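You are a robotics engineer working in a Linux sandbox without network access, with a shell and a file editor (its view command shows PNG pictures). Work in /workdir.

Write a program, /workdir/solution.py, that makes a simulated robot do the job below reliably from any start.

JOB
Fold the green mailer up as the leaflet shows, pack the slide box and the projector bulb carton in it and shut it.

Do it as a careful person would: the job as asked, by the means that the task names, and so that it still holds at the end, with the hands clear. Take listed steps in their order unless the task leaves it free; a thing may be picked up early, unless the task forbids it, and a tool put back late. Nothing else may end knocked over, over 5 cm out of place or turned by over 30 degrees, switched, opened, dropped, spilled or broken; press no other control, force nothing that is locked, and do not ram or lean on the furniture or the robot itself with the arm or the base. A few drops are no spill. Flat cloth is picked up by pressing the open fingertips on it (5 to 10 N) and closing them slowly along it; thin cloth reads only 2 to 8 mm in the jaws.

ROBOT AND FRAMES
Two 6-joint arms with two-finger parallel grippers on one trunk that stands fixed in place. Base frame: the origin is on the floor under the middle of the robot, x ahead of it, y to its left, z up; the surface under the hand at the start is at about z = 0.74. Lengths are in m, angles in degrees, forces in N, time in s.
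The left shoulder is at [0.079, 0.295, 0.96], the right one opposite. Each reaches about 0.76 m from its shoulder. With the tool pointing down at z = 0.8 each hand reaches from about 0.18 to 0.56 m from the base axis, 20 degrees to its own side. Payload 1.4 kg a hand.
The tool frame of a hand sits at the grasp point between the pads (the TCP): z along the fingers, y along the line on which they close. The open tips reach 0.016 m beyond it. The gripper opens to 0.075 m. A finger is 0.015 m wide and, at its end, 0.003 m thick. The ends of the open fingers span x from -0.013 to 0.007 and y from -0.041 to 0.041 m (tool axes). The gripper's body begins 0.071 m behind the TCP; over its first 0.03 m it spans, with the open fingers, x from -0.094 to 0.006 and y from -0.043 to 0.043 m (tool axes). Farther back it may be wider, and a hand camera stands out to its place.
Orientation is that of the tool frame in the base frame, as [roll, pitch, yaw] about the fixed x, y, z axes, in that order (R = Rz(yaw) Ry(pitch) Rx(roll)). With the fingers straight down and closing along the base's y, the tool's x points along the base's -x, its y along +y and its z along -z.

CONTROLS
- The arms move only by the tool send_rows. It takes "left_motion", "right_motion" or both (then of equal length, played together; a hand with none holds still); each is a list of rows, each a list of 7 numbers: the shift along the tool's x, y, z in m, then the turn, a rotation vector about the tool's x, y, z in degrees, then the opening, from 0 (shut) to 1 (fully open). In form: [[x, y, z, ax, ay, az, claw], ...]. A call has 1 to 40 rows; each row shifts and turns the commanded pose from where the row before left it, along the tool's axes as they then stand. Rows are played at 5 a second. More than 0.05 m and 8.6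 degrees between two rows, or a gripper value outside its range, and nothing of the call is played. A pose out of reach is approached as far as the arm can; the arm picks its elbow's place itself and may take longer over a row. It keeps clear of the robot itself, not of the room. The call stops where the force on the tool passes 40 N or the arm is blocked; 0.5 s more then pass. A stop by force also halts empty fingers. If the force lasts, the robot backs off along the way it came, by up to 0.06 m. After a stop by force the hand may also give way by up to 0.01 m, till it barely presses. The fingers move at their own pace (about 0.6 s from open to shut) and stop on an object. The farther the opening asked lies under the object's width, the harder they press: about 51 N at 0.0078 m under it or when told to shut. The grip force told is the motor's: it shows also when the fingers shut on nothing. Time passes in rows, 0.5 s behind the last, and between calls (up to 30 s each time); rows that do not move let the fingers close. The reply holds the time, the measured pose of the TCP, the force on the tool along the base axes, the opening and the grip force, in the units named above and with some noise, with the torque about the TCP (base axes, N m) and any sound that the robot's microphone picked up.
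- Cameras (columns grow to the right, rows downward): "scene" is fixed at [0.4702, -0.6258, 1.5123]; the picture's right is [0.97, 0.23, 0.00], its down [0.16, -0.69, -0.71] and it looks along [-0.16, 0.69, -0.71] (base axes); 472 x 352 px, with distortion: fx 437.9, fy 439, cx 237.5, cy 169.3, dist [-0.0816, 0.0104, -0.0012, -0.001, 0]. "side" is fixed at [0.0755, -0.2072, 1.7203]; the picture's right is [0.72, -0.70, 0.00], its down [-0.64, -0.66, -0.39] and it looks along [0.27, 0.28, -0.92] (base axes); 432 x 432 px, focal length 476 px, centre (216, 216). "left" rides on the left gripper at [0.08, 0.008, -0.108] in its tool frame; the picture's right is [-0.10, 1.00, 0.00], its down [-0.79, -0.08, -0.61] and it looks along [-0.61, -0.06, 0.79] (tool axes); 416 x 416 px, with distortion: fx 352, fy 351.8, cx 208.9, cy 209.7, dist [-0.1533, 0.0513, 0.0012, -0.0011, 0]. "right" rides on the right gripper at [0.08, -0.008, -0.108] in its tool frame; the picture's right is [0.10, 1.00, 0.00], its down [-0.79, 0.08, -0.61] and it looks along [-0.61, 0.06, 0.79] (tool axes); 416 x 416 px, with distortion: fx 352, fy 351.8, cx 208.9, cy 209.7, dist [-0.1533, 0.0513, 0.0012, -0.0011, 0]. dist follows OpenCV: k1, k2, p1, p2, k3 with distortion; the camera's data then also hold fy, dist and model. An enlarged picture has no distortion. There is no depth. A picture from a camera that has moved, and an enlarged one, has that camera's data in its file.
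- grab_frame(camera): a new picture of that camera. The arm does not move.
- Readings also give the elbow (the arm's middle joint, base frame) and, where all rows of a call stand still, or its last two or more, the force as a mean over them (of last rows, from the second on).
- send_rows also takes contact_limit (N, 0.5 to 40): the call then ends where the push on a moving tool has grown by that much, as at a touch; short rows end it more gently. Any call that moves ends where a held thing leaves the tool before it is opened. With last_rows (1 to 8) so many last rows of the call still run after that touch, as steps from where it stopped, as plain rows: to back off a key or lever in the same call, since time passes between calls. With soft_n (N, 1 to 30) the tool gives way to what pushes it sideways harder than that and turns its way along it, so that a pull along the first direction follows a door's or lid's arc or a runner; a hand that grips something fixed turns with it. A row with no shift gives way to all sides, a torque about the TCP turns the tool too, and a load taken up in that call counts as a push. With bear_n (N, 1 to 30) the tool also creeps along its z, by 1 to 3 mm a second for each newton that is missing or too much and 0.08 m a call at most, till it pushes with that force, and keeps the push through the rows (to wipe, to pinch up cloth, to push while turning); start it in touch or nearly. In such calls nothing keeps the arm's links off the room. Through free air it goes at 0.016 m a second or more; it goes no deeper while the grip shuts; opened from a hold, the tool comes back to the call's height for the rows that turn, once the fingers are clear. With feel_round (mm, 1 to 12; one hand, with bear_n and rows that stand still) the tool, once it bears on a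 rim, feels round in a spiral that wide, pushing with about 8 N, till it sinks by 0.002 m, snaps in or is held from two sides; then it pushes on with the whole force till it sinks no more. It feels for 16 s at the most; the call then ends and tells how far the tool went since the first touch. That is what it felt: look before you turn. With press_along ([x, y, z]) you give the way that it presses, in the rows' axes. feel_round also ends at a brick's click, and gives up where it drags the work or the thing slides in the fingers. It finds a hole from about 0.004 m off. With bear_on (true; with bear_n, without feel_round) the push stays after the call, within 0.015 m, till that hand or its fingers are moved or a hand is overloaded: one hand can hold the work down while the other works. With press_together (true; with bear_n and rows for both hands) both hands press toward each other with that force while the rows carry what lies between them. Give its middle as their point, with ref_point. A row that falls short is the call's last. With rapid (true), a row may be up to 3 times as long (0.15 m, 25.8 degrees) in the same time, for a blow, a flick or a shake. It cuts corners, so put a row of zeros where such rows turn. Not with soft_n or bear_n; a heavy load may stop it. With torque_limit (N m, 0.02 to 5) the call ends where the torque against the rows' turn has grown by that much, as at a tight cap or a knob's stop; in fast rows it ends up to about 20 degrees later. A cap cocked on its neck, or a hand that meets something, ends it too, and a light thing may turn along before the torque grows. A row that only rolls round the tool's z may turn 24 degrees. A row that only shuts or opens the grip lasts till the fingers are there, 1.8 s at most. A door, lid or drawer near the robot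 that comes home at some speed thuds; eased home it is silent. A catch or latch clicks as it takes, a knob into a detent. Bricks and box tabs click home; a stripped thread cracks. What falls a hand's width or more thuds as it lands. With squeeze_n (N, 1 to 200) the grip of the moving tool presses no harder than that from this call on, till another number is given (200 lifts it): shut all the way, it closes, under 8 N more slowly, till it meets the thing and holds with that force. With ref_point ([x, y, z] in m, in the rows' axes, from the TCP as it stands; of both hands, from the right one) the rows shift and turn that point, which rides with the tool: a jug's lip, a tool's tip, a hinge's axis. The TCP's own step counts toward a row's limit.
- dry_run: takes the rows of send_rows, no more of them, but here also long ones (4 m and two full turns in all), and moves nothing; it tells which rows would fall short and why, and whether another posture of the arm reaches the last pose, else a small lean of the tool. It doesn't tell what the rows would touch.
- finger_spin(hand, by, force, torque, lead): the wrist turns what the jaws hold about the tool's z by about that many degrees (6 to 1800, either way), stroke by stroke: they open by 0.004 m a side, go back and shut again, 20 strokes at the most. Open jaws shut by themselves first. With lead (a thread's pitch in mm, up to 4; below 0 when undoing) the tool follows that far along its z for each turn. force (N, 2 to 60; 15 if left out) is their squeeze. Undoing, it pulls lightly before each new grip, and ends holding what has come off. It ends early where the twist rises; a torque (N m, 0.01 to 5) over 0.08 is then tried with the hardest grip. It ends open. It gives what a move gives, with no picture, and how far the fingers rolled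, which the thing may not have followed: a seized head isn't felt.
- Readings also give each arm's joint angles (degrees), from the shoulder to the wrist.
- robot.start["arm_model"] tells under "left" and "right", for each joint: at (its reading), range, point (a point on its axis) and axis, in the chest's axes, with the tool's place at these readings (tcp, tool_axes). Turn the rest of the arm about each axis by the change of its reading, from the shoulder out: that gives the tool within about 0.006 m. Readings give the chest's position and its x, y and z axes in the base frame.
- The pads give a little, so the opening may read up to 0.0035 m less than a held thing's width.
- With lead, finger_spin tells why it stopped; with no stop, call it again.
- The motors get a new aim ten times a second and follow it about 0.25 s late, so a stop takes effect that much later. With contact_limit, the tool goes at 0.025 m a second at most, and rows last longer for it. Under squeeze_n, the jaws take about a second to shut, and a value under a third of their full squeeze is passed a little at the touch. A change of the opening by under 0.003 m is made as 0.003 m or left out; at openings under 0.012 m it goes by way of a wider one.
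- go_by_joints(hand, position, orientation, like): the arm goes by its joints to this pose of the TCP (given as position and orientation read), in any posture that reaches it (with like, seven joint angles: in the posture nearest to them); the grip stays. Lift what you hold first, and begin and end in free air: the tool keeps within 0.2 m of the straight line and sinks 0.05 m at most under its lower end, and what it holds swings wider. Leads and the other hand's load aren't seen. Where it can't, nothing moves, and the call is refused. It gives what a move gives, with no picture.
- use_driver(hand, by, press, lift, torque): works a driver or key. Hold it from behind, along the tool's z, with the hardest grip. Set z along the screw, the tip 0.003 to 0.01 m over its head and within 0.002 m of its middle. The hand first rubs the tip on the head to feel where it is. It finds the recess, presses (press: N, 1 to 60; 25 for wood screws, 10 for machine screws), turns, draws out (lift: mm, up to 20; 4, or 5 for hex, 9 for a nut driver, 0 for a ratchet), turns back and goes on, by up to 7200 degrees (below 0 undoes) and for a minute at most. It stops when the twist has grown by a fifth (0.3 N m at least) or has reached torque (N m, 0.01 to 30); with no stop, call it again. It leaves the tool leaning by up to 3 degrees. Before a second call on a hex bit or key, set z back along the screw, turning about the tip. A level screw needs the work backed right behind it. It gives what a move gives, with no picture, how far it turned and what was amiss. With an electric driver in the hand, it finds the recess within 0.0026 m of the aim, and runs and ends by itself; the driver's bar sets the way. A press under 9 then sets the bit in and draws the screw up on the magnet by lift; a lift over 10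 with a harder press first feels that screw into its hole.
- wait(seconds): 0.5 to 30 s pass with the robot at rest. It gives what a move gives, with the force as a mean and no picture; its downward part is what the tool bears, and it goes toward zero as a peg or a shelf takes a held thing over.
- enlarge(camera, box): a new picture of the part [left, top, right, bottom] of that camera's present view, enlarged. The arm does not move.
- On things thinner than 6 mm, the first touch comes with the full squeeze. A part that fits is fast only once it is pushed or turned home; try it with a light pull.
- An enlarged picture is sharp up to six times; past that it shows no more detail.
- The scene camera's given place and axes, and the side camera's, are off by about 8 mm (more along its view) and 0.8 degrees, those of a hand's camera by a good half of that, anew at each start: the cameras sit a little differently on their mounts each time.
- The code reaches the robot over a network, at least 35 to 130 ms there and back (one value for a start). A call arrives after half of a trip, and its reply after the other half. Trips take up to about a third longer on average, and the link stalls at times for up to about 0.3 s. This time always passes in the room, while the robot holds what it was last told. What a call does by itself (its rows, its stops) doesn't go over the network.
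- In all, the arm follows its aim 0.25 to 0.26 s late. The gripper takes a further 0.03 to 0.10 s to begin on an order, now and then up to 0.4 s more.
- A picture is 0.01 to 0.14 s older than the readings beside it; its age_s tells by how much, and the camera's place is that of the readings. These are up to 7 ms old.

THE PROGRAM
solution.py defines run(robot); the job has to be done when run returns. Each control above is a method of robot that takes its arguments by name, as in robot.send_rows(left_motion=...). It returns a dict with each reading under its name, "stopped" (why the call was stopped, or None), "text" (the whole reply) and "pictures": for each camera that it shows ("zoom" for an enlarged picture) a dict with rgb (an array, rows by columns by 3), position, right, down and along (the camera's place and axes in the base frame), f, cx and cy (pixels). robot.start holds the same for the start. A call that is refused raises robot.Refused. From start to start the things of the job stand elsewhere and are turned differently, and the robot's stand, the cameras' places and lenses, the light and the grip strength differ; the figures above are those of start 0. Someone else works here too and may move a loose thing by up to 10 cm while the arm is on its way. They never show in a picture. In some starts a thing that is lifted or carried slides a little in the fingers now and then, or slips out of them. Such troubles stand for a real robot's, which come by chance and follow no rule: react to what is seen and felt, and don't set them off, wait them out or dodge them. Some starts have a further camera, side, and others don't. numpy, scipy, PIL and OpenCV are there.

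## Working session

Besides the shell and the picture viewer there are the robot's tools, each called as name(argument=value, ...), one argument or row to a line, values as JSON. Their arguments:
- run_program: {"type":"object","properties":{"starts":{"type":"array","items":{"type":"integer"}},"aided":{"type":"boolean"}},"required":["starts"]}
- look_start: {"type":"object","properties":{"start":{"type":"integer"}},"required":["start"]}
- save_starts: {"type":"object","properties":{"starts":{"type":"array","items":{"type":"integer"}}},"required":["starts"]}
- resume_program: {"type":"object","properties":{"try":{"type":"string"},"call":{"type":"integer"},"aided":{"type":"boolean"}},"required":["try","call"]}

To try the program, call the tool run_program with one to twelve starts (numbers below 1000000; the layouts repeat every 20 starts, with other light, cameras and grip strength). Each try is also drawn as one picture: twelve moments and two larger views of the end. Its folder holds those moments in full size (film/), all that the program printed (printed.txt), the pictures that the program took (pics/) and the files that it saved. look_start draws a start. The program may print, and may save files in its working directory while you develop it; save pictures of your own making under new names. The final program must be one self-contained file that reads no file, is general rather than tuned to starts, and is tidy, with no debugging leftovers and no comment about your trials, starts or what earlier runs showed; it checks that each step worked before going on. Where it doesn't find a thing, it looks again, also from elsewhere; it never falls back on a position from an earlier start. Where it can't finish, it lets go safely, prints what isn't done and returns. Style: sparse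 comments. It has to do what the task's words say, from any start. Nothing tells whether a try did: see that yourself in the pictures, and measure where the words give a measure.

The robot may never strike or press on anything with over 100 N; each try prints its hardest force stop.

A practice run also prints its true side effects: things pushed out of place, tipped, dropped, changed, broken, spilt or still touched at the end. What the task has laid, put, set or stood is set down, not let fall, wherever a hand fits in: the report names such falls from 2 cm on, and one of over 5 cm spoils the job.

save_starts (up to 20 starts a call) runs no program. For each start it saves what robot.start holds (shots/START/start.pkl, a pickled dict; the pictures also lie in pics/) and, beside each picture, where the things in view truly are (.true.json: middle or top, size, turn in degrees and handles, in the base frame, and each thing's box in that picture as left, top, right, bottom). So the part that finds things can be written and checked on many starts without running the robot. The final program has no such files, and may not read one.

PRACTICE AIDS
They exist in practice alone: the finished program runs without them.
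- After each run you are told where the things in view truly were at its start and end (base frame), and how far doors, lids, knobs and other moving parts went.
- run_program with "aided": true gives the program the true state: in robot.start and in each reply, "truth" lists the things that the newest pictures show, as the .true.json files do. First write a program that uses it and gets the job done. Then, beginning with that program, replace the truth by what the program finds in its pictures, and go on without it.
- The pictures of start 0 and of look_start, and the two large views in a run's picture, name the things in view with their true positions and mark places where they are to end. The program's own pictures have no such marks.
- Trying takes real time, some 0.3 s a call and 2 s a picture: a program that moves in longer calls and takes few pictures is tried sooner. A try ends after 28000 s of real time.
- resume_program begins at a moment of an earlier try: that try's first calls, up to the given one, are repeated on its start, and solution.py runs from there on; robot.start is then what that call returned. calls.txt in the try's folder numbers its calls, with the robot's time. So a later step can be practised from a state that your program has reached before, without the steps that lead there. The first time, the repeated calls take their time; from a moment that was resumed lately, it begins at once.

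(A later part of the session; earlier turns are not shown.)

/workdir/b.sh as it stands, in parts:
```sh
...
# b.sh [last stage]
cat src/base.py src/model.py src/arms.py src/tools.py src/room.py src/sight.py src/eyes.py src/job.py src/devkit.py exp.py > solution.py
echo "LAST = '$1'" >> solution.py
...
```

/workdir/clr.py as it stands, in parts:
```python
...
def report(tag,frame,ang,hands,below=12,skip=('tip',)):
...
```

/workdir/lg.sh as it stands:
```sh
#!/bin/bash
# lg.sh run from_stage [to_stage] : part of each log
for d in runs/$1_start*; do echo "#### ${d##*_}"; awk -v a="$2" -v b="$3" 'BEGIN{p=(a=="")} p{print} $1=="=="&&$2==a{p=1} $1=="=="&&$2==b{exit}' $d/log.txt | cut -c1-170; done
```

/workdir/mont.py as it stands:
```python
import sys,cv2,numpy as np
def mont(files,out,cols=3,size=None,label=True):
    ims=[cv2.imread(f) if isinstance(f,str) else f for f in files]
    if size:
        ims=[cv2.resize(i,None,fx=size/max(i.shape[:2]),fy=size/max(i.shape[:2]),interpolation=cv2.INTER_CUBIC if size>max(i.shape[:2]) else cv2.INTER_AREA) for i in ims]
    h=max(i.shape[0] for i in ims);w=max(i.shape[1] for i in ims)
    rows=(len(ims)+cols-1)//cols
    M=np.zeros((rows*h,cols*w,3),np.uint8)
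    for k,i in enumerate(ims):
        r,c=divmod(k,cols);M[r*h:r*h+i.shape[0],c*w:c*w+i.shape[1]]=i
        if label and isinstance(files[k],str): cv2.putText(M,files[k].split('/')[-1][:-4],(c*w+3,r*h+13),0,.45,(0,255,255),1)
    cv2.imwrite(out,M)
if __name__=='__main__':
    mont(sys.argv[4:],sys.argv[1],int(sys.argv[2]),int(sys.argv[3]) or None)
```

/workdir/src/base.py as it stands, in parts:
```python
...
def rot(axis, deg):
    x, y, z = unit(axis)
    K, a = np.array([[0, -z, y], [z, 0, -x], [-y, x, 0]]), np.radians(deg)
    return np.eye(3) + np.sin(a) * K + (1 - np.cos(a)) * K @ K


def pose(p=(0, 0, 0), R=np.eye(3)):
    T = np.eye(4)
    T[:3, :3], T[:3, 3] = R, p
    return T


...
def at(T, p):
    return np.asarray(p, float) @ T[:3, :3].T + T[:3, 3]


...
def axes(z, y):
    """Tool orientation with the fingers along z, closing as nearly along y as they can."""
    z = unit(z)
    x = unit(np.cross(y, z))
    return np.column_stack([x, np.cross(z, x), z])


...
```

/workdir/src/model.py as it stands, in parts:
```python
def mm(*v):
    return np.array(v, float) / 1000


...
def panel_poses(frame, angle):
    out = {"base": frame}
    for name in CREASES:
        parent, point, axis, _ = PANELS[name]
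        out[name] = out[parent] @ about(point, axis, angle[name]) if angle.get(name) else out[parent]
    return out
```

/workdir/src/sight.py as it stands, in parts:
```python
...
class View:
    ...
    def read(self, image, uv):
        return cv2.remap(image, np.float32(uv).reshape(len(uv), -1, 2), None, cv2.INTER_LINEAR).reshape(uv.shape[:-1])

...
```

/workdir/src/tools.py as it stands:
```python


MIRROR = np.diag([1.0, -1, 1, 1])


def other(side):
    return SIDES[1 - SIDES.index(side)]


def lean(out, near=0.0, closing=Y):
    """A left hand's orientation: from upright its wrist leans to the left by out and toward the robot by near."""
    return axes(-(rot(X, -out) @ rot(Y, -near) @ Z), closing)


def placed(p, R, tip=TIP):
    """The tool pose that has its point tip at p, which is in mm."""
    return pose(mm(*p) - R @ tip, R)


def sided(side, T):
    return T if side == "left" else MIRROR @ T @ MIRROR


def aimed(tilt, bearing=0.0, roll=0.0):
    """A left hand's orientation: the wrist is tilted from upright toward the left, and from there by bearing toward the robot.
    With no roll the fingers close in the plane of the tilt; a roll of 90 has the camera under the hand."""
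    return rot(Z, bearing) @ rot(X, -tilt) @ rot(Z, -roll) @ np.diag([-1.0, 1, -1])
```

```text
truly, at the start (base frame, m): green mailer middle [0.279, -0.001, 0.741], turned -83.0 degrees; slide box middle [0.383, 0.339, 0.749], turned -109.0 degrees; green mailer inside top [0.283, 0.0, 0.743], turned -83.0 degrees; projector bulb carton middle [0.42, -0.165, 0.749], turned -68.0 degrees; main plug middle [0.39, -0.38, 0.772], turned -90.0 degrees; green mailer left back ear middle [0.349, 0.111, 0.741], turned to 0.0 degrees (shut 90.0, open 0.0); cartridge fuse middle [0.319, -0.38, 0.761], turned -90.0 degrees; green mailer left inner wall middle [0.256, 0.185, 0.741], turned to -0.0 degrees (shut 90.0, open 0.0); green mailer left wall top middle [0.261, 0.15, 0.741], turned to -0.0 degrees (shut 90.0, open 0.0); cartridge fuse middle [0.271, -0.38, 0.761], turned -90.0 degrees; fuse parts board middle [0.3, -0.38, 0.752], turned -90.0 degrees; green mailer left lid wing middle [0.432, 0.115, 0.741], turned to 0.0 degrees (shut 90.0, open 0.0); green mailer left outer wall middle [0.265, 0.114, 0.741], turned to -0.0 degrees (shut 90.0, open 0.0); fuse panel middle [0.375, -0.63, 0.763], turned -90.0 degrees; green mailer back wall middle [0.363, 0.01, 0.741], turned to -0.0 degrees (shut 90.0, open 0.0); knurled panel nut middle [0.21, -0.351, 0.755], turned -90.0 degrees
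truly, at the end (base frame, m): green mailer middle [0.289, 0.016, 0.742], turned -85.0 degrees; slide box middle [0.468, 0.301, 0.749], turned 0.0 degrees; green mailer inside top [0.293, 0.017, 0.743], turned -85.0 degrees; projector bulb carton middle [0.455, -0.268, 0.749], turned 1.0 degrees; cartridge fuse middle [0.271, -0.38, 0.761], turned -90.0 degrees; cartridge fuse middle [0.319, -0.38, 0.761], turned -90.0 degrees; main plug middle [0.39, -0.38, 0.772], turned -90.0 degrees; knurled panel nut middle [0.21, -0.409, 0.755], turned -90.0 degrees; fuse parts board middle [0.3, -0.38, 0.752], turned -90.0 degrees; knurled panel nut middle [0.21, -0.351, 0.755], turned -90.0 degrees; scrap tray middle [0.4, 0.615, 0.754], turned -90.0 degrees; panel cover middle [0.208, -0.63, 0.751], turned -90.0 degrees; green mailer left inner wall middle [0.273, 0.202, 0.743], turned to 0.6 degrees (shut 90.0, open 0.0); fuse panel middle [0.375, -0.63, 0.763], turned -90.0 degrees; worn impeller middle [0.22, 0.66, 0.753], turned -90.0 degrees; green mailer right inner wall middle [0.305, -0.17, 0.742], turned to 0.4 degrees (shut 90.0, open 0.0)
truly, parts that move: green mailer left back ear turns from 90 (shut) to 0 (open) degrees: 0 at the start, -6.6 to 12.8 on the way, 0.7 at the end; green mailer left inner wall turns from 90 (shut) to 0 (open) degrees: -0 at the start, -0 to 0.6 on the way, 0.6 at the end; green mailer left wall top turns from 90 (shut) to 0 (open) degrees: -0 at the start, -0 to 0.7 on the way, 0.5 at the end; green mailer left lid wing turns from 90 (shut) to 0 (open) degrees: 0 at the start, -0.4 to 6.2 on the way, -0.4 at the end; green mailer left outer wall turns from 90 (shut) to 0 (open) degrees: -0 at the start, -1.2 to 0.9 on the way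, -0.1 at the end; green mailer back wall turns from 90 (shut) to 0 (open) degrees: -0 at the start, -0 to 101.2 on the way, 65.2 at the end; green mailer right inner wall turns from 90 (shut) to 0 (open) degrees: -0 at the start, -0 to 1.4 on the way, 0.4 at the end; green mailer right wall top turns from 90 (shut) to 0 (open) degrees: -0 at the start, -1.1 to 0.8 on the way, -0.4 at the end
[ WARN:0@188.253] global loadsave.cpp:1063 imwrite_ Unsupported depth image for selected encoder is fallbacked to CV_8U.

start 9: the program ran to its end; ended at 250 s after 185 calls; force stops 0; side effects: ml box left back ear is still touched; picture: runs/121_start9/film.png
truly, at the start (base frame, m): green mailer middle [0.37, 0.002, 0.741], turned -107.0 degrees; slide box middle [0.516, 0.308, 0.749], turned -102.0 degrees; green mailer inside top [0.374, 0.001, 0.743], turned -107.0 degrees; projector bulb carton middle [0.555, -0.176, 0.749], turned -148.0 degrees; knurled panel nut middle [0.31, -0.409, 0.755], turned -90.0 degrees; cartridge fuse middle [0.371, -0.38, 0.761], turned -90.0 degrees; cartridge fuse middle [0.419, -0.38, 0.761], turned -90.0 degrees; panel cover middle [0.308, -0.63, 0.751], turned -90.0 degrees; knurled panel nut middle [0.31, -0.351, 0.755], turned -90.0 degrees; fuse parts board middle [0.4, -0.38, 0.752], turned -90.0 degrees; main plug middle [0.49, -0.38, 0.772], turned -90.0 degrees; fuse panel middle [0.475, -0.63, 0.763], turned -90.0 degrees; worn impeller middle [0.32, 0.66, 0.753], turned -90.0 degrees; fuse panel leaflet middle [0.689, -0.63, 0.873], turned -90.0 degrees; scrap tray middle [0.5, 0.615, 0.754], turned -90.0 degrees; green mailer right inner wall middle [0.314, -0.176, 0.741], turned to -0.0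 degrees (shut 90.0, open 0.0)
truly, at the end (base frame, m): green mailer middle [0.27, 0.016, 0.742], turned -92.0 degrees; slide box middle [0.475, 0.3, 0.749], turned -178.0 degrees; green mailer inside top [0.274, 0.016, 0.743], turned -92.0 degrees; projector bulb carton middle [0.467, -0.272, 0.749], turned -180.0 degrees; green mailer left back ear middle [0.307, 0.116, 0.769], turned to -19.9 degrees (shut 90.0, open 0.0); green mailer left outer wall middle [0.274, 0.132, 0.742], turned to 0.4 degrees (shut 90.0, open 0.0); green mailer left wall top middle [0.275, 0.168, 0.742], turned to 1.2 degrees (shut 90.0, open 0.0); green mailer left lid wing middle [0.24, 0.113, 0.82], turned to 0.5 degrees (shut 90.0, open 0.0); green mailer left inner wall middle [0.276, 0.202, 0.743], turned to -0.0 degrees (shut 90.0, open 0.0); green mailer back wall middle [0.298, 0.015, 0.765], turned to 136.6 degrees (shut 90.0, open 0.0); green mailer left front ear middle [0.191, 0.121, 0.742], turned to 1.1 degrees (shut 90.0, open 0.0); green mailer lid middle [0.237, 0.017, 0.82], turned to 1.1 degrees (shut 90.0, open 0.0); green mailer front wall middle [0.187, 0.018, 0.742], turned to 1.2 degrees (shut 90.0, open 0.0); green mailer tuck flap middle [0.178, 0.019, 0.872], turned to -0.0 degrees (shut 90.0, open 0.0); knurled panel nut middle [0.31, -0.409, 0.755], turned -90.0 degrees; green mailer right back ear middle [0.296, -0.088, 0.764], turned to -2.3 degrees (shut 90.0, open 0.0)
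truly, parts that move: green mailer right inner wall turns from 90 (shut) to 0 (open) degrees: -0 at the start, -0 to 1.6 on the way, 0.7 at the end; green mailer right wall top turns from 90 (shut) to 0 (open) degrees: -0 at the start, -1 to 1 on the way, -0.7 at the end; green mailer left inner wall turns from 90 (shut) to 0 (open) degrees: -0 at the start, -0 to -0 on the way, -0 at the end; green mailer back wall turns from 90 (shut) to 0 (open) degrees: -0 at the start, -0 to 136.6 on the way, 136.6 at the end; green mailer left back ear turns from 90 (shut) to 0 (open) degrees: 0 at the start, -19.9 to 11.5 on the way, -19.9 at the end; green mailer left outer wall turns from 90 (shut) to 0 (open) degrees: -0 at the start, -0.3 to 1.3 on the way, 0.4 at the end; green mailer right back ear turns from 90 (shut) to 0 (open) degrees: 0 at the start, -4.1 to 0.1 on the way, -2.3 at the end; green mailer front wall turns from 90 (shut) to 0 (open) degrees: 0 at the start, 0 to 1.2 on the way, 1.2 at the end
[ WARN:0@184.231] global loadsave.cpp:1063 imwrite_ Unsupported depth image for selected encoder is fallbacked to CV_8U.

start 10: the program ran to its end; ended at 213 s after 168 calls; force stops 0; side effects: ml box left back ear is still touched; picture: runs/121_start10/film.png
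truly, at the start (base frame, m): green mailer middle [0.383, -0.015, 0.741], turned -104.0 degrees; slide box middle [0.535, 0.141, 0.749], turned -19.0 degrees; green mailer inside top [0.387, -0.016, 0.743], turned -104.0 degrees; projector bulb carton middle [0.511, -0.297, 0.749], turned 53.0 degrees; steel wing nut middle [0.444, 0.646, 0.917], turned -90.0 degrees; knurled panel nut middle [0.36, -0.559, 0.755], turned -90.0 degrees; worn impeller middle [0.37, 0.51, 0.753], turned -90.0 degrees; knurled panel nut middle [0.36, -0.501, 0.755], turned -90.0 degrees; cartridge fuse middle [0.421, -0.53, 0.761], turned -90.0 degrees; pump strainer middle [0.475, 0.7, 0.904], turned -90.0 degrees; pump housing middle [0.484, 0.692, 0.869], turned -90.0 degrees; cartridge fuse middle [0.469, -0.53, 0.761], turned -90.0 degrees; fuse parts board middle [0.45, -0.53, 0.752], turned -90.0 degrees; pump gasket middle [0.475, 0.7, 0.841], turned -90.0 degrees; pump motor middle [0.475, 0.7, 0.828], turned -90.0 degrees; scrap tray middle [0.55, 0.465, 0.754], turned -90.0 degrees
truly, at the end (base frame, m): green mailer middle [0.249, 0.023, 0.741], turned -96.0 degrees; slide box middle [0.464, 0.304, 0.749], turned 0.0 degrees; green mailer inside top [0.253, 0.022, 0.743], turned -96.0 degrees; projector bulb carton middle [0.511, -0.297, 0.749], turned 53.0 degrees; green mailer left back ear middle [0.293, 0.119, 0.778], turned to -19.1 degrees (shut 90.0, open 0.0); green mailer left outer wall middle [0.261, 0.138, 0.744], turned to 0.4 degrees (shut 90.0, open 0.0); green mailer left wall top middle [0.265, 0.174, 0.744], turned to 0.6 degrees (shut 90.0, open 0.0); green mailer left lid wing middle [0.225, 0.12, 0.827], turned to -0.3 degrees (shut 90.0,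 open 0.0); green mailer left inner wall middle [0.269, 0.208, 0.746], turned to -0.0 degrees (shut 90.0, open 0.0); green mailer back wall middle [0.276, 0.019, 0.771], turned to 128.6 degrees (shut 90.0, open 0.0); green mailer left front ear middle [0.179, 0.133, 0.73], turned to 0.0 degrees (shut 90.0, open 0.0); green mailer lid middle [0.214, 0.025, 0.826], turned to 1.6 degrees (shut 90.0, open 0.0); green mailer front wall middle [0.167, 0.032, 0.728], turned to -0.7 degrees (shut 90.0, open 0.0); green mailer tuck flap middle [0.155, 0.03, 0.877], turned to 0.0 degrees (shut 90.0, open 0.0); green mailer right back ear middle [0.266, -0.083, 0.769], turned to -1.1 degrees (shut 90.0, open 0.0); green mailer right lid wing middle [0.204, -0.07, 0.824], turned to 0.0 degrees (shut 90.0, open 0.0)
truly, parts that move: green mailer right inner wall turns from 90 (shut) to 0 (open) degrees: -0 at the start, -0 to 1.5 on the way, 0.4 at the end; green mailer right wall top turns from 90 (shut) to 0 (open) degrees: -0 at the start, -0.8 to 0.9 on the way, -0.4 at the end; green mailer back wall turns from 90 (shut) to 0 (open) degrees: -0 at the start, -0 to 133.1 on the way, 128.6 at the end; green mailer right back ear turns from 90 (shut) to 0 (open) degrees: 0 at the start, -1.9 to 0 on the way, -1.1 at the end; green mailer front wall turns from 90 (shut) to 0 (open) degrees: 0 at the start, -0.7 to 0.1 on the way, -0.7 at the end; green mailer right outer wall turns from 90 (shut) to 0 (open) degrees: -0 at the start, -3.3 to 2.7 on the way, 0 at the end; green mailer left back ear turns from 90 (shut) to 0 (open) degrees: 0 at the start, -19.1 to 11.6 on the way, -19.1 at the end; green mailer left outer wall turns from 90 (shut) to 0 (open) degrees: -0 at the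 start, -1.3 to 1.1 on the way, 0.4 at the end
[ WARN:0@170.373] global loadsave.cpp:1063 imwrite_ Unsupported depth image for selected encoder is fallbacked to CV_8U.

start 17: the program ran to its end; ended at 253 s after 191 calls; force stops 0; side effects: ml box left back ear is still touched; picture: runs/121_start17/film.png
truly, at the start (base frame, m): green mailer middle [0.283, 0.124, 0.741], turned -66.0 degrees; slide box middle [0.388, 0.392, 0.749], turned -74.0 degrees; green mailer inside top [0.286, 0.125, 0.743], turned -66.0 degrees; projector bulb carton middle [0.385, -0.162, 0.749], turned 47.0 degrees; green mailer right front ear middle [0.25, -0.004, 0.741], turned to -0.0 degrees (shut 90.0, open 0.0); green mailer right outer wall middle [0.331, 0.018, 0.741], turned to -0.0 degrees (shut 90.0, open 0.0); green mailer right wall top middle [0.345, -0.015, 0.741], turned to -0.0 degrees (shut 90.0, open 0.0); green mailer left back ear middle [0.316, 0.251, 0.741], turned to 0.0 degrees (shut 90.0, open 0.0); green mailer left lid wing middle [0.395, 0.279, 0.741], turned to 0.0 degrees (shut 90.0, open 0.0); green mailer right inner wall middle [0.36, -0.047, 0.741], turned to -0.0 degrees (shut 90.0, open 0.0); green mailer front wall middle [0.207, 0.089, 0.741], turned to 0.0 degrees (shut 90.0, open 0.0); green mailer left inner wall middle [0.206, 0.294, 0.741], turned to -0.0 degrees (shut 90.0, open 0.0); green mailer left wall top middle [0.22, 0.262, 0.741], turned to -0.0 degrees (shut 90.0, open 0.0); green mailer right back ear middle [0.4, 0.064, 0.741], turned to 0.0 degrees (shut 90.0, open 0.0); green mailer left outer wall middle [0.235, 0.229, 0.741], turned to -0.0 degrees (shut 90.0, open 0.0); green mailer back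 wall middle [0.36, 0.158, 0.741], turned to -0.0 degrees (shut 90.0, open 0.0)
truly, at the end (base frame, m): green mailer middle [0.282, 0.014, 0.741], turned -88.0 degrees; slide box middle [0.477, 0.3, 0.749], turned 0.0 degrees; green mailer inside top [0.286, 0.014, 0.743], turned -88.0 degrees; projector bulb carton middle [0.463, -0.271, 0.749], turned 0.0 degrees; green mailer left back ear middle [0.312, 0.116, 0.768], turned to -17.9 degrees (shut 90.0, open 0.0); green mailer left outer wall middle [0.279, 0.13, 0.742], turned to 0.3 degrees (shut 90.0, open 0.0); green mailer left wall top middle [0.278, 0.165, 0.742], turned to 0.2 degrees (shut 90.0, open 0.0); green mailer left lid wing middle [0.25, 0.108, 0.823], turned to -13.1 degrees (shut 90.0, open 0.0); green mailer left inner wall middle [0.277, 0.2, 0.742], turned to 0.0 degrees (shut 90.0, open 0.0); green mailer left front ear middle [0.196, 0.114, 0.742], turned to 1.2 degrees (shut 90.0, open 0.0); green mailer back wall middle [0.309, 0.014, 0.764], turned to 137.4 degrees (shut 90.0, open 0.0); green mailer lid middle [0.249, 0.013, 0.82], turned to -0.4 degrees (shut 90.0, open 0.0); green mailer front wall middle [0.198, 0.011, 0.742], turned to 0.2 degrees (shut 90.0, open 0.0); green mailer tuck flap middle [0.191, 0.011, 0.873], turned to 0.0 degrees (shut 90.0, open 0.0); green mailer right back ear middle [0.314, -0.088, 0.763], turned to -3.4 degrees (shut 90.0, open 0.0); green mailer right lid wing middle [0.252, -0.083, 0.819], turned to 0.1 degrees (shut 90.0, open 0.0)
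truly, parts that move: green mailer right front ear turns from 90 (shut) to 0 (open) degrees: -0 at the start, -0 to 2.2 on the way, 1.4 at the end; green mailer right outer wall turns from 90 (shut) to 0 (open) degrees: -0 at the start, -2.6 to 3 on the way, -0.8 at the end; green mailer right wall top turns from 90 (shut) to 0 (open) degrees: -0 at the start, -0.8 to 0.7 on the way, 0.1 at the end; green mailer left back ear turns from 90 (shut) to 0 (open) degrees: 0 at the start, -17.9 to 11.1 on the way, -17.9 at the end; green mailer left lid wing turns from 90 (shut) to 0 (open) degrees: 0 at the start, -22.8 to 0.1 on the way, -13.1 at the end; green mailer right inner wall turns from 90 (shut) to 0 (open) degrees: -0 at the start, -0 to 1.2 on the way, 0.8 at the end; green mailer front wall turns from 90 (shut) to 0 (open) degrees: 0 at the start, 0 to 0.2 on the way, 0.2 at the end; green mailer left inner wall turns from 90 (shut) to 0 (open) degrees: -0 at the start, -0 to -0 on the way, 0 at the end
[ WARN:0@219.939] global loadsave.cpp:1063 imwrite_ Unsupported depth image for selected encoder is fallbacked to CV_8U.

start 19: the program crashed; ended at 258 s after 188 calls; force stops 0; side effects: ml box right inner is still touched; picture: runs/121_start19/film.png
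truly, at the start (base frame, m): green mailer middle [0.247, -0.025, 0.741], turned -65.0 degrees; slide box middle [0.377, 0.215, 0.749], turned -173.0 degrees; green mailer inside top [0.251, -0.024, 0.743], turned -65.0 degrees; projector bulb carton middle [0.482, -0.277, 0.749], turned -90.0 degrees; cartridge fuse middle [0.319, -0.53, 0.761], turned -90.0 degrees; main plug middle [0.39, -0.53, 0.772], turned -90.0 degrees; cartridge fuse middle [0.271, -0.53, 0.761], turned -90.0 degrees; fuse parts board middle [0.3, -0.53, 0.752], turned -90.0 degrees; green mailer left back ear middle [0.279, 0.103, 0.741], turned to 0.0 degrees (shut 90.0, open 0.0); green mailer left lid wing middle [0.358, 0.131, 0.741], turned to 0.0 degrees (shut 90.0, open 0.0); knurled panel nut middle [0.21, -0.559, 0.755], turned -90.0 degrees; knurled panel nut middle [0.21, -0.501, 0.755], turned -90.0 degrees; green mailer back wall middle [0.324, 0.01, 0.741], turned to -0.0 degrees (shut 90.0, open 0.0); green mailer lid middle [0.398, 0.045, 0.741], turned to -0.0 degrees (shut 90.0, open 0.0); green mailer left outer wall middle [0.199, 0.08, 0.741], turned to -0.0 degrees (shut 90.0, open 0.0); green mailer left wall top middle [0.184, 0.113, 0.741], turned to -0.0 degrees (shut 90.0, open 0.0)
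truly, at the end (base frame, m): green mailer middle [0.303, 0.0, 0.742], turned -85.0 degrees; slide box middle [0.471, 0.295, 0.749], turned 179.0 degrees; green mailer inside top [0.307, 0.001, 0.743], turned -85.0 degrees; projector bulb carton middle [0.454, -0.274, 0.749], turned 0.0 degrees; green mailer right wall top middle [0.316, -0.151, 0.741], turned to -0.7 degrees (shut 90.0, open 0.0); green mailer right inner wall middle [0.319, -0.186, 0.741], turned to 0.8 degrees (shut 90.0, open 0.0); green mailer right outer wall middle [0.313, -0.115, 0.741], turned to -0.0 degrees (shut 90.0, open 0.0); green mailer right front ear middle [0.23, -0.109, 0.742], turned to 1.4 degrees (shut 90.0, open 0.0); green mailer right back ear middle [0.384, -0.096, 0.765], turned to -1.3 degrees (shut 90.0, open 0.0); green mailer left lid wing middle [0.424, 0.107, 0.826], turned to -7.5 degrees (shut 90.0, open 0.0); green mailer left back ear middle [0.366, 0.109, 0.766], turned to 1.8 degrees (shut 90.0, open 0.0); green mailer left inner wall middle [0.288, 0.187, 0.742], turned to 0.1 degrees (shut 90.0, open 0.0); green mailer left wall top middle [0.291, 0.152, 0.742], turned to 0.2 degrees (shut 90.0, open 0.0); green mailer right lid wing middle [0.437, -0.084, 0.828], turned to 0.0 degrees (shut 90.0, open 0.0); green mailer left outer wall middle [0.294, 0.116, 0.742], turned to 0.0 degrees (shut 90.0, open 0.0); green mailer front wall middle [0.22, -0.007, 0.742], turned to 0.2 degrees (shut 90.0, open 0.0)
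truly, parts that move: green mailer left back ear turns from 90 (shut) to 0 (open) degrees: 0 at the start, -0.2 to 12 on the way, 1.8 at the end; green mailer left lid wing turns from 90 (shut) to 0 (open) degrees: 0 at the start, -10.7 to 0.1 on the way, -7.5 at the end; green mailer back wall turns from 90 (shut) to 0 (open) degrees: -0 at the start, -0 to 101.7 on the way, 49.6 at the end; green mailer lid turns from 90 (shut) to 0 (open) degrees: -0 at the start, -2.6 to -0 on the way, -2.6 at the end; green mailer left outer wall turns from 90 (shut) to 0 (open) degrees: -0 at the start, -1.2 to 0.4 on the way, 0 at the end; green mailer left wall top turns from 90 (shut) to 0 (open) degrees: -0 at the start, -0 to 0.8 on the way, 0.2 at the end; green mailer right inner wall turns from 90 (shut) to 0 (open) degrees: -0 at the start, -0 to 0.8 on the way, 0.8 at the end; green mailer right wall top turns from 90 (shut) to 0 (open) degrees: -0 at the start, -0.7 to 0.7 on the way, -0.7 at the end
 **options)
    ~~~~~~~~~~~~^^^^^^^^^^^^^^^^^^^^^^^^^^^^^^^^
  File "solution.py", line 274, in go
    rows[s].append(self[s].order(blend(A, B, f) @ pose(-tip), mix[0], mix[1:], tip))
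                   ~~~~~~~~~~~~~^^^^^^^^^^^^^^^^^^^^^^^^^^^^^^^^^^^^^^^^^^^^^^^^^^^
  File "solution.py", line 221, in order
    raise Trouble(f"the {self.side} hand cannot reach {T[:3, 3].round(3)} ({q.round()})")
<run_path>.Trouble: the left hand cannot reach [0.365 0.125 0.781] ([  7.  39. 123.  28.  47. 126.])

During handling of the above exception, another exception occurred:

Traceback (most recent call last):
  File "solution.py", line 1619, in run
    getattr(JOB, name)()
    ~~~~~~~~~~~~~~~~~~^^
  File "solution.py", line 1111, in over_back
    self.insist("back", 77, step, 3)
    ~~~~~~~~~~~^^^^^^^^^^^^^^^^^^^^^
  File "solution.py", line 820, in insist
    with self.attempt({crease: (0, 130)}):
         ~~~~~~~~~~~~^^^^^^^^^^^^^^^^^^^^
  File "solution.py", line 810, in attempt
    self.withdraw()
    ~~~~~~~~~~~~~^^
  File "solution.py", line 797, in withdraw
    self.move(s, Goal(gap=a.opening + 0.008, push=0 * Z), rest=3, squeeze_n=200)
    ~~~~~~~~~^^^^^^^^^^^^^^^^^^^^^^^^^^^^^^^^^^^^^^^^^^^^^^^^^^^^^^^^^^^^^^^^^^^
  File "solution.py", line 761, in move
    self.arms.go({side: list(goals)}, **options)
    ~~~~~~~~~~~~^^^^^^^^^^^^^^^^^^^^^^^^^^^^^^^^
  File "solution.py", line 275, in go
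    self.play({s: r + r[-1:] * rest for s, r in rows.items()}, **options)
    ~~~~~~~~~^^^^^^^^^^^^^^^^^^^^^^^^^^^^^^^^^^^^^^^^^^^^^^^^^^^^^^^^^^^^
  File "solution.py", line 287, in play
    self.take(self.robot.send_rows(**rows, **options, **({"rapid": True} if long else {})))
              ~~~~~~~~~~~~~~~~~~~~^^^^^^^^^^^^^^^^^^^^^^^^^^^^^^^^^^^^^^^^^^^^^^^^^^^^^^^^
  File "solution.py", line 1495, in call
    r = getattr(self.robot, name)(**k)
Refused: row 1 steps farther than a row can; nothing moved
```

```bash
cd /workdir && ./lg.sh 121 square over_back | cut -c1-150 | grep -v '^pry[12]\|^lag'
```

```text
#### start0
 @128 step [285 -1] 1 E[1 2 0]  
 @139 step [283 -2] 1 E[2 0 1]  ba=13
 @153 slide [302 0] -0   
== pry_back 154 t=187
raised l [-2 64 58] e [11 3 7] g60.4 
 @168 step [298 4] 2   ba=53
== raise_back 169 t=222
 @176 step [300 4] 2   
pinched l [69 106 29] e [-1 -0 3] g2.3 
STOP left hand out of reach, approached as far as the arm can: row 17 (row 17: the arm would meet the robot's body; short by 0.001 m and 3.0 degrees)
RETRY a move ended early: left hand out of reach, approached as far as the arm can: row 17 (row 17: the arm would meet the robot's body; short by 0.00
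 @187 attempt [296 6] 3   ba=68?
 @193 step [298 6] 3 E[2 0 1]  
~6 RETRY the left hand cannot reach [0.283 0.395 0.964] ([ -14.  -28.  133.   57.   90. -117.])
~1 ~1 ~1 ~3  @201 attempt [297 8] 3   ba=67?
 @207 step [299 7] 3 E[2 -0 1]  
~6 RETRY the left hand cannot reach [0.283 0.395 0.964] ([ -14.  -28.  133.   57.   90. -117.])
~1 ~1 ~1 ~3  @215 attempt [298 9] 3   ba=67?
TROUBLE the back does not stay folded
end l [5 412 218] e [1 2 -1] g26.2 
end r [-41 -427 218] e [-0 -0 -2] g74.1 
#### start1
 @112 step [307 5] -1   
 @123 step [306 4] -0   ba=13
== pry_back 124 t=153
raised l [-2 64 58] e [14 5 5] g59.6 
 @139 step [303 10] 2   ba=53
== raise_back 140 t=191
 @146 step [306 10] 2   
pinched l [69 106 29] e [-1 -0 -0] g2.0 
over 146 l [28 105 25] e [-0 1 1] g2.2 
 @151 step [308 12] 2 E[2 0 1]  ba=143? Lbaea=-12 Rbaea=-12
 @159 step [305 13] 2 E[-1 2 1]  ba=84 Lbaea=2 Rbaea=-1
== over_back 160 t=234
#### start10
 @118 step [304 2] 0   
 @129 step [302 1] 1   ba=13
== pry_back 130 t=147
raised l [-2 64 58] e [10 2 5] g59.5 
 @145 step [298 5] 4   ba=53
== raise_back 146 t=184
 @153 step [299 5] 4   
pinched l [69 106 29] e [-0 -2 1] g2.1 
STOP left hand out of reach, approached as far as the arm can: row 17 (row 17: the arm would meet the robot's body; short by 0.001 m and 4.0 degrees)
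RETRY a move ended early: left hand out of reach, approached as far as the arm can: row 17 (row 17: the arm would meet the robot's body; short by 0.00
STOP left hand out of reach, approached as far as the arm can: row 1 (row 1: the arm would meet the robot's body; short by 0.043 m and 0.0 degrees)
 @164 attempt [299 4] 5 E[1 -2 0]  ba=98/133
== over_back 165 t=211
#### start17
 @128 step [279 1] 0   
 @139 step [277 -0] 1   ba=13 tu=-3?
 @154 slide [303 1] 1   
== pry_back 155 t=188
raised l [-2 64 58] e [5 5 3] g60.2 
 @169 step [295 5] 6   ba=48 tu=4? Lwi=-11/-13
== raise_back 170 t=224
 @177 step [297 5] 6   
pinched l [71 106 27] e [-2 1 -0] g2.0 
STOP left hand out of reach, approached as far as the arm can: row 17 (row 17: the arm would meet the robot's body; short by 0.001 m and 3.0 degrees)
RETRY a move ended early: left hand out of reach, approached as far as the arm can: row 17 (row 17: the arm would meet the robot's body; short by 0.00
 @187 attempt [294 3] 6 E[-2 -1 -0]  ba=104/136 tu=11/0 Lbaea=1/-8
== over_back 188 t=251
#### start19
 @130 step [270 7] -1   
 @141 step [270 7] -1   ba=5
 @152 step [268 6] 0   ba=13
 @166 slide [305 -1] 0   ba=15
== pry_back 167 t=217
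raised l [-2 64 58] e [8 4 5] g60.1 
 @180 step [300 2] 5   ba=49 tu=3? Lwi=-7
== raise_back 181 t=253
 @187 step [301 3] 5   
RETRY the left hand cannot reach [0.365 0.125 0.781] ([  7.  39. 123.  28.  47. 126.])
#### start2
 @127 step [307 2] 1   
 @138 step [307 1] 1   ba=7
 @149 step [305 1] 1   ba=17
== pry_back 150 t=182
raised l [-2 64 58] e [13 4 4] g59.8 
 @165 step [301 6] 5   ba=53
== raise_back 166 t=219
 @173 step [303 6] 5   
pinched l [69 106 29] e [-2 -1 -2] g2.0 
STOP left hand out of reach, approached as far as the arm can: row 18 (row 18: the arm would meet the robot's body; short by 0.002 m and 4.0 degrees)
RETRY a move ended early: left hand out of reach, approached as far as the arm can: row 18 (row 18: the arm would meet the robot's body; short by 0.00
STOP left hand out of reach, approached as far as the arm can: row 1 (row 1: the arm would meet the robot's body; short by 0.047 m and 0.0 degrees)
 @185 attempt [301 7] 5   ba=135 Rin=3?
== over_back 186 t=247
#### start6
 @131 step [270 -3] 1   
 @142 step [272 -2] 0   ba=0 Lbaea=6
 @153 step [273 -2] 0   ba=4 tu=-0? Lbaea=11
 @164 step [272 -3] 0   ba=13
 @179 slide [306 0] -1   ba=17
== pry_back 180 t=211
raised l [-2 64 58] e [10 5 4] g60.4 
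 @193 step [302 3] 2 E[-2 -0 -0]  ba=52 tu=5?
== raise_back 194 t=246
 @200 step [304 5] 3   
pinched l [69 106 29] e [-0 -1 0] g2.1 
STOP left hand out of reach, approached as far as the arm can: row 18 (row 18: the arm would meet the robot's body; short by 0.001 m and 3.0 degrees)
RETRY a move ended early: left hand out of reach, approached as far as the arm can: row 18 (row 18: the arm would meet the robot's body; short by 0.00
STOP left hand out of reach, approached as far as the arm can: row 1 (row 1: the arm would meet the robot's body; short by 0.047 m and 0.0 degrees)
 @212 attempt [302 5] 3 E[-2 0 0]  ba=135 tu=-0 Lbaea=1
== over_back 213 t=274
#### start7
 @123 step [269 1] -1   
 @134 step [271 1] -1   ba=1
 @145 step [268 -0] -0   ba=12 Lfrea=3? Lbaea=5
 @156 step [267 -0] 0   ba=18
 @171 slide [305 -0] -0   ba=19 tu=-3?
== pry_back 172 t=220
raised l [-2 64 58] e [7 6 4] g60.8 
 @186 step [300 4] 5   ba=47 tu=2? Lwi=-6
== raise_back 187 t=255
 @194 step [301 5] 5   Lfrea=-0?
pinched l [71 106 27] e [-1 1 -0] g2.1 
STOP left hand out of reach, approached as far as the arm can: row 18 (row 18: the arm would meet the robot's body; short by 0.002 m and 4.0 degrees)
RETRY a move ended early: left hand out of reach, approached as far as the arm can: row 18 (row 18: the arm would meet the robot's body; short by 0.00
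 @205 attempt [297 3] 5 E[-2 -1 1]  ba=135 li=-11/-0 Lbaea=-4/0
== over_back 206 t=282
#### start8
 @126 step [290 4] 1   tu=-3?
 @136 step [291 3] 0   ba=7 tu=-1?
 @146 step [290 3] 1   ba=19
== pry_back 147 t=189
raised l [-2 64 58] e [11 3 6] g59.5 
 @162 step [285 7] 4 E[-2 -1 -0]  ba=53 tu=3?
== raise_back 163 t=226
 @170 step [287 7] 4   
pinched l [69 106 29] e [-2 0 -2] g1.9 
STOP left hand out of reach, approached as far as the arm can: row 17 (row 17: the arm would meet the robot's body; short by 0.001 m and 4.0 degrees)
RETRY a move ended early: left hand out of reach, approached as far as the arm can: row 17 (row 17: the arm would meet the robot's body; short by 0.00
 @181 attempt [281 5] 4 E[-4 -3 0]  ba=66?
 @187 step [286 10] 4   
RETRY the left hand cannot reach [0.282 0.395 0.964] ([ -14.  -28.  133.   58.   89. -117.])
~4 ~7  @195 attempt [283 7] 5 E[-3 -2 -0]  ba=65?
 @201 step [288 13] 5 E[2 1 -0]  
RETRY the left hand cannot reach [0.282 0.396 0.964] ([ -14.  -28.  133.   58.   89. -117.])
~4 ~7  @209 attempt [284 10] 5 E[-3 -3 -0]  ba=65?
TROUBLE the back does not stay folded
end l [31 409 218] e [-0 1 -0] g26.1 
end r [-41 -428 218] e [-1 1 -1] g74.2 
#### start9
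 @124 step [308 0] -1   tu=-3?
 @135 step [308 -0] -1   ba=7
 @146 step [306 -1] -1 E[0 -2 1]  ba=17
== pry_back 147 t=184
raised l [-2 64 58] e [7 3 5] g59.9 
 @162 step [299 4] 3   ba=51 tu=2?
== raise_back 163 t=221
 @170 step [301 6] 3   
pinched l [70 106 28] e [-2 1 -0] g1.9 
STOP left hand out of reach, approached as far as the arm can: row 18 (row 18: the arm would meet the robot's body; short by 0.001 m and 4.0 degrees)
RETRY a move ended early: left hand out of reach, approached as far as the arm can: row 18 (row 18: the arm would meet the robot's body; short by 0.00
STOP left hand out of reach, approached as far as the arm can: row 1 (row 1: the arm would meet the robot's body; short by 0.051 m and 0.0 degrees)
 @181 attempt [300 6] 4   ba=134
== over_back 182 t=248
```

```bash
cd /workdir && cat > q5.py <<'E'
from clr import *
exec(open('src/tools.py').read())
def grip(F,a,beta=57,ear=None,flip=1,r=85,v=106):
    e=np.interp(a,(50,110,127,160),(9,0,0,-30)) if ear is None else ear
    ang={"back":a,"left back ear":e}
    T=panel_poses(np.eye(4),ang)["left back ear"]
    R=T[:3,:3]@axes(rot(Z,-beta)@-Y,flip*Z)
    return F@placed(1000*at(T,mm(r,v,0)),R),ang
for x,yaw in ((.30,0),(.30,-5),(.325,-4),(.34,-4),(.36,-4)):
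    F=pose([x,-.005,.7415],rot(Z,yaw))
    for a in (44,53,90,127,140,150):
        T,ang=grip(F,a); report(f'x{x} y{yaw} a{a}',F,ang,{'left':(T,.003)},below=25,skip=('tip','finger'))
F=pose([.3,0,.7415],rot(Z,0))
for beta in (45,57,68):
  for ear in (0,9,18):
    T,ang=grip(F,50,beta,ear); report(f'b{beta} e{ear}',F,ang,{'left':(T,.028)},below=15,skip=('tip',))
E
python3 q5.py
```

```text
x0.3 y0 a44 | l q[9, 59, 85, 71, 52, 110] sp8 rail/Lwing:18 rail/table:18 cam/tuck:20
x0.3 y0 a53 | l q[10, 51, 97, 58, 53, 111] sp7 rail/Lwing:18 cam/tuck:20 rail/table:25
x0.3 y0 a90 | l q[13, 28, 134, 8, 58, 108] sp10 rail/Lwing:17 cam/tuck:20
x0.3 y0 a127 | l q[18, 35, 163, -62, 69, 105] sp12 rail/table:11 rail/Lwing:17 cam/tuck:21 j4/plate:25 fore/plate:25
x0.3 y0 a140 | l q[19, 37, 165, -71, 72, 91] sp10 j4/plate:15 fore/plate:15 rail/Lwing:18 rail/table:20 cam/tuck:21 cam/plate:22
x0.3 y0 a150 | l q[22, 39, 166, -78, 76, 81] sp9 cam/plate:5 j4/plate:6 fore/plate:6 rail/Lwing:20 cam/tuck:21
x0.3 y-5 a44 | l q[11, 64, 75, 78, 54, 106] sp10 rail/Lwing:18 rail/table:18 cam/tuck:20
x0.3 y-5 a53 | l q[11, 55, 88, 65, 54, 107] sp11 rail/Lwing:18 cam/tuck:20 rail/table:25
x0.3 y-5 a90 | l q[13, 32, 127, 14, 58, 103] sp15 rail/Lwing:17 cam/tuck:20
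x0.3 y-5 a127 | l q[15, 34, 158, -54, 64, 99] sp17 rail/table:11 rail/Lwing:17 cam/tuck:21
x0.3 y-5 a140 | l q[17, 36, 160, -63, 66, 85] sp15 rail/Lwing:18 rail/table:20 cam/tuck:21
x0.3 y-5 a150 | l q[19, 37, 162, -71, 70, 76] sp13 cam/plate:15 rail/Lwing:20 cam/tuck:21 j4/plate:22 fore/plate:22
x0.325 y-4 a44 | l q[10, 68, 66, 83, 54, 106] sp5 rail/Lwing:18 rail/table:18 cam/tuck:20
x0.325 y-4 a53 | l q[10, 59, 80, 69, 54, 107] sp11 rail/Lwing:18 cam/tuck:20 rail/table:25
x0.325 y-4 a90 | l q[12, 35, 122, 17, 58, 103] sp15 rail/Lwing:17 cam/tuck:20
x0.325 y-4 a127 | l q[14, 35, 154, -50, 64, 99] sp19 rail/table:11 rail/Lwing:17 cam/tuck:21
x0.325 y-4 a140 | l q[15, 36, 156, -58, 66, 85] sp19 rail/Lwing:18 rail/table:20 cam/tuck:21
x0.325 y-4 a150 | l q[18, 37, 158, -66, 70, 75] sp17 rail/Lwing:20 cam/tuck:21
x0.34 y-4 a44 | l q[10, 72, 58, 88, 54, 106] sp0 rail/Lwing:18 rail/table:18 cam/tuck:20
x0.34 y-4 a53 | l q[10, 62, 73, 72, 54, 106] sp12 rail/Lwing:18 cam/tuck:20 rail/table:25
x0.34 y-4 a90 | l q[11, 37, 118, 19, 58, 102] sp16 rail/Lwing:17 cam/tuck:20
x0.34 y-4 a127 | l q[13, 35, 150, -46, 63, 98] sp20 rail/table:11 rail/Lwing:17 cam/tuck:21
x0.34 y-4 a140 | l q[14, 36, 152, -55, 65, 84] sp23 rail/Lwing:18 rail/table:20 cam/tuck:21
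x0.34 y-4 a150 | l q[16, 37, 155, -62, 69, 75] sp20 rail/Lwing:20 cam/tuck:21
x0.36 y-4 a44 | l q[9, 79, 43, 95, 54, 106] sp-7 rail/Lwing:18 rail/table:18 cam/tuck:20
x0.36 y-4 a53 | l q[9, 67, 64, 78, 55, 106] sp10 rail/Lwing:18 cam/tuck:20 rail/table:25
x0.36 y-4 a90 | l q[10, 40, 112, 23, 58, 101] sp17 rail/Lwing:17 cam/tuck:20
x0.36 y-4 a127 | l q[13, 36, 145, -42, 62, 98] sp20 rail/table:11 rail/Lwing:17 cam/tuck:21
x0.36 y-4 a140 | l q[13, 37, 148, -51, 64, 84] sp27 rail/Lwing:18 rail/table:20 cam/tuck:21
x0.36 y-4 a150 | l q[15, 37, 150, -58, 68, 74] sp25 rail/Lwing:20 cam/tuck:21
b45 e0 | l q[5, 61, 91, 64, 42, 96] sp22 finger/table:-12 rail/table:-11 finger/Lback ear:12
b45 e9 | l q[6, 52, 103, 51, 43, 110] sp8 finger/table:2 rail/table:4 finger/Lback ear:12
b45 e18 | l q[7, 44, 113, 40, 45, 124] sp-6 finger/Lback ear:12
b57 e0 | l q[8, 61, 83, 71, 52, 98] sp17 finger/table:5 rail/table:8 finger/Lback ear:12
b57 e9 | l q[9, 53, 93, 62, 53, 110] sp8 finger/Lback ear:12
b57 e18 | l q[10, 46, 102, 54, 54, 122] sp-4 finger/Lback ear:12
b68 e0 | l q[12, 62, 76, 78, 61, 100] sp10 cam/tuck:-8 rail/Lwing:2 cam/lid:10 finger/Lback ear:12 finger/table:15
b68 e9 | l q[12, 56, 84, 72, 61, 111] sp7 cam/tuck:-9 rail/Lwing:3 cam/lid:10 finger/Lwing:12 finger/Lback ear:12
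b68 e18 | l q[14, 50, 91, 67, 62, 122] sp-4 cam/tuck:-11 rail/Lwing:4 finger/Lwing:8 cam/lid:10 finger/Lback ear:12
```

```bash
cd /workdir && grep -h 'pry[12]\|step.*ba=' runs/121_start{6,7,2,1,0}/log.txt | cut -c1-110 | head -60; awk '/== over_back/{p=1} p' runs/121_start1/log.txt | grep -v ^lag | cut -c1-160; python3 - <<'E'
import glob,cv2
from mont import mont
fs=sorted(glob.glob('runs/121_start6/shot_*.png'))[:6]+sorted(glob.glob('runs/121_start2/shot_*.png'))[:2]
ims=[cv2.resize(cv2.imread(f)[150:416,60:360],None,fx=1.6,fy=1.6) for f in fs]
mont(ims,'v/a.png',4,420)
E
```

```text
pry1 l [77 107 2] e [3 -4 -1] g70.5 
pry2 l [68 107 26] e [-6 -7 -9] g44.8 
 @142 step [272 -2] 0   ba=0 Lbaea=6
pry1 l [77 107 2] e [2 -4 -1] g70.1 
pry2 l [68 107 26] e [-6 -7 -9] g43.9 
 @153 step [273 -2] 0   ba=4 tu=-0? Lbaea=11
pry1 l [77 110 2] e [4 -2 -1] g65.2 
pry2 l [67 110 26] e [2 -5 -5] g57.2 
 @164 step [272 -3] 0   ba=13
 @193 step [302 3] 2 E[-2 -0 -0]  ba=52 tu=5?
pry1 l [77 107 2] e [4 -2 -1] g68.0 
pry2 l [68 107 25] e [-6 -4 -9] g43.9 
 @134 step [271 1] -1   ba=1
pry1 l [77 107 2] e [3 -2 -1] g70.1 
pry2 l [68 107 26] e [0 -4 -5] g57.2 
 @145 step [268 -0] -0   ba=12 Lfrea=3? Lbaea=5
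pry1 l [76 110 2] e [3 -1 -0] g67.8 
pry2 l [67 110 25] e [2 -3 -5] g56.8 
 @156 step [267 -0] 0   ba=18
 @186 step [300 4] 5   ba=47 tu=2? Lwi=-6
pry1 l [77 107 2] e [2 -4 -0] g70.2 
pry2 l [66 107 28] e [-5 -5 -10] g45.2 
 @138 step [307 1] 1   ba=7
pry1 l [77 107 2] e [4 -2 -0] g69.4 
pry2 l [65 107 28] e [2 -3 -4] g57.2 
 @149 step [305 1] 1   ba=17
 @165 step [301 6] 5   ba=53
pry1 l [77 107 2] e [2 -2 1] g69.7 
pry2 l [66 107 28] e [4 -0 -2] g57.0 
 @123 step [306 4] -0   ba=13
 @139 step [303 10] 2   ba=53
 @151 step [308 12] 2 E[2 0 1]  ba=143? Lbaea=-12 Rbaea=-12
 @159 step [305 13] 2 E[-1 2 1]  ba=84 Lbaea=2 Rbaea=-1
pry1 l [-81 66 2] e [-2 -1 1] g68.5 [-2 -1 22]
pry2 l [-76 66 19] e [2 -1 -5] g45.0 
 @194 step [397 1] -0 E[-2 1 1]  fr=8 ba=70
pry1 l [-80 66 2] e [-3 1 1] g67.3 
pry2 l [-75 66 19] e [-4 1 -0] g60.7 
pry1 l [77 107 2] e [2 -3 -0] g68.8 
pry2 l [66 107 28] e [2 -2 -4] g57.4 
 @139 step [283 -2] 1 E[2 0 1]  ba=13
 @168 step [298 4] 2   ba=53
== over_back 160 t=234
 @172 slide [423 -4] -1   ba=78? li=11? tu=7?
 @184 slide [399 2] -0   li=-1? tu=2?
== shift 186 t=261
pry1 l [-81 66 2] e [-2 -1 1] g68.5 [-2 -1 22]
pry2 l [-76 66 19] e [2 -1 -5] g45.0 
 @194 step [397 1] -0 E[-2 1 1]  fr=8 ba=70
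pry1 l [-80 66 2] e [-3 1 1] g67.3 
pry2 l [-75 66 19] e [-4 1 -0] g60.7 
 @202 step [396 1] 0   fr=17
== pry_front 203 t=296
~1 fold l [-6 -70 26] e [-9 3 8] g0.0 
 @213 step [399 -1] 0   fr=87 Lfrea=-7 Rfrea=-7
== fold_front 215 t=327
 @226 step [398 2] 0 E[-0 2 1]  fr=83
ear l [47 49 19] e [6 2 4] g0.0 
 @235 ear [398 3] -0 E[0 3 1]  ba=62 Lbaea=97
ear l [-47 49 19] e [-3 2 -1] g0.0 
 @244 ear [398 3] -0 E[-0 3 1]  fr=71 Lfrea=99
== left_ears 245 t=375
 @255 step [398 1] -0   
ear r [47 -49 19] e [5 -0 3] g0.0 
 @264 ear [397 0] -0   ba=63 Lwi=3? Rbaea=96
ear r [-47 -49 19] e [-3 -0 -1] g0.0 
 @273 ear [398 0] -0   fr=70 Rfrea=96
== right_ears 274 t=426
pinched l [-67 48 41] e [1 -0 -1] g2.8 
 @282 pinch_front [399 2] -0   fr=88 Lwi=-1?
~6 ~1  @290 prop_back [398 3] -1 E[-1 2 0]  ba=85 Lin=3?
== upright 291 t=450
 @298 raise_flap [398 7] -0   Rou=7 Rto=3 Rin=4
 @304 raise_flap [398 7] 0   Rou=91 Rto=75 Rin=10
== raised 305 t=464
 @313 sweep_in [399 8] 0 E[1 2 -0]  Rto=87
in l [-10 -26 40] e [4 1 2] g0.0 
in l [-10 -45 18] e [1 -1 1] g0.0 
in l [-10 -64 11] e [-1 4 0] g0.0 
== rolled 317 t=479
in l [-10 -72 11] e [1 3 4] g0.0 
in l [-10 -72 11] e [-2 -2 4] g0.0 
in l [-10 -72 11] e [-2 -2 3] g0.0 
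in l [-10 -72 5] e [-3 -1 1] g0.0 
in l [-10 -72 5] e [0 -1 2] g0.0 
 @325 clamp [401 12] -1   Rfrea=96/89 Rbaea=96/89 Rto=83/79 Rin=97/102
 @331 prop_back [400 12] -1 E[-0 2 -0]  ba=89 tu=-1? Lin=-0?
seat 6 1 r [-12 -78 69] e [-2 2 1] g4.1 
```

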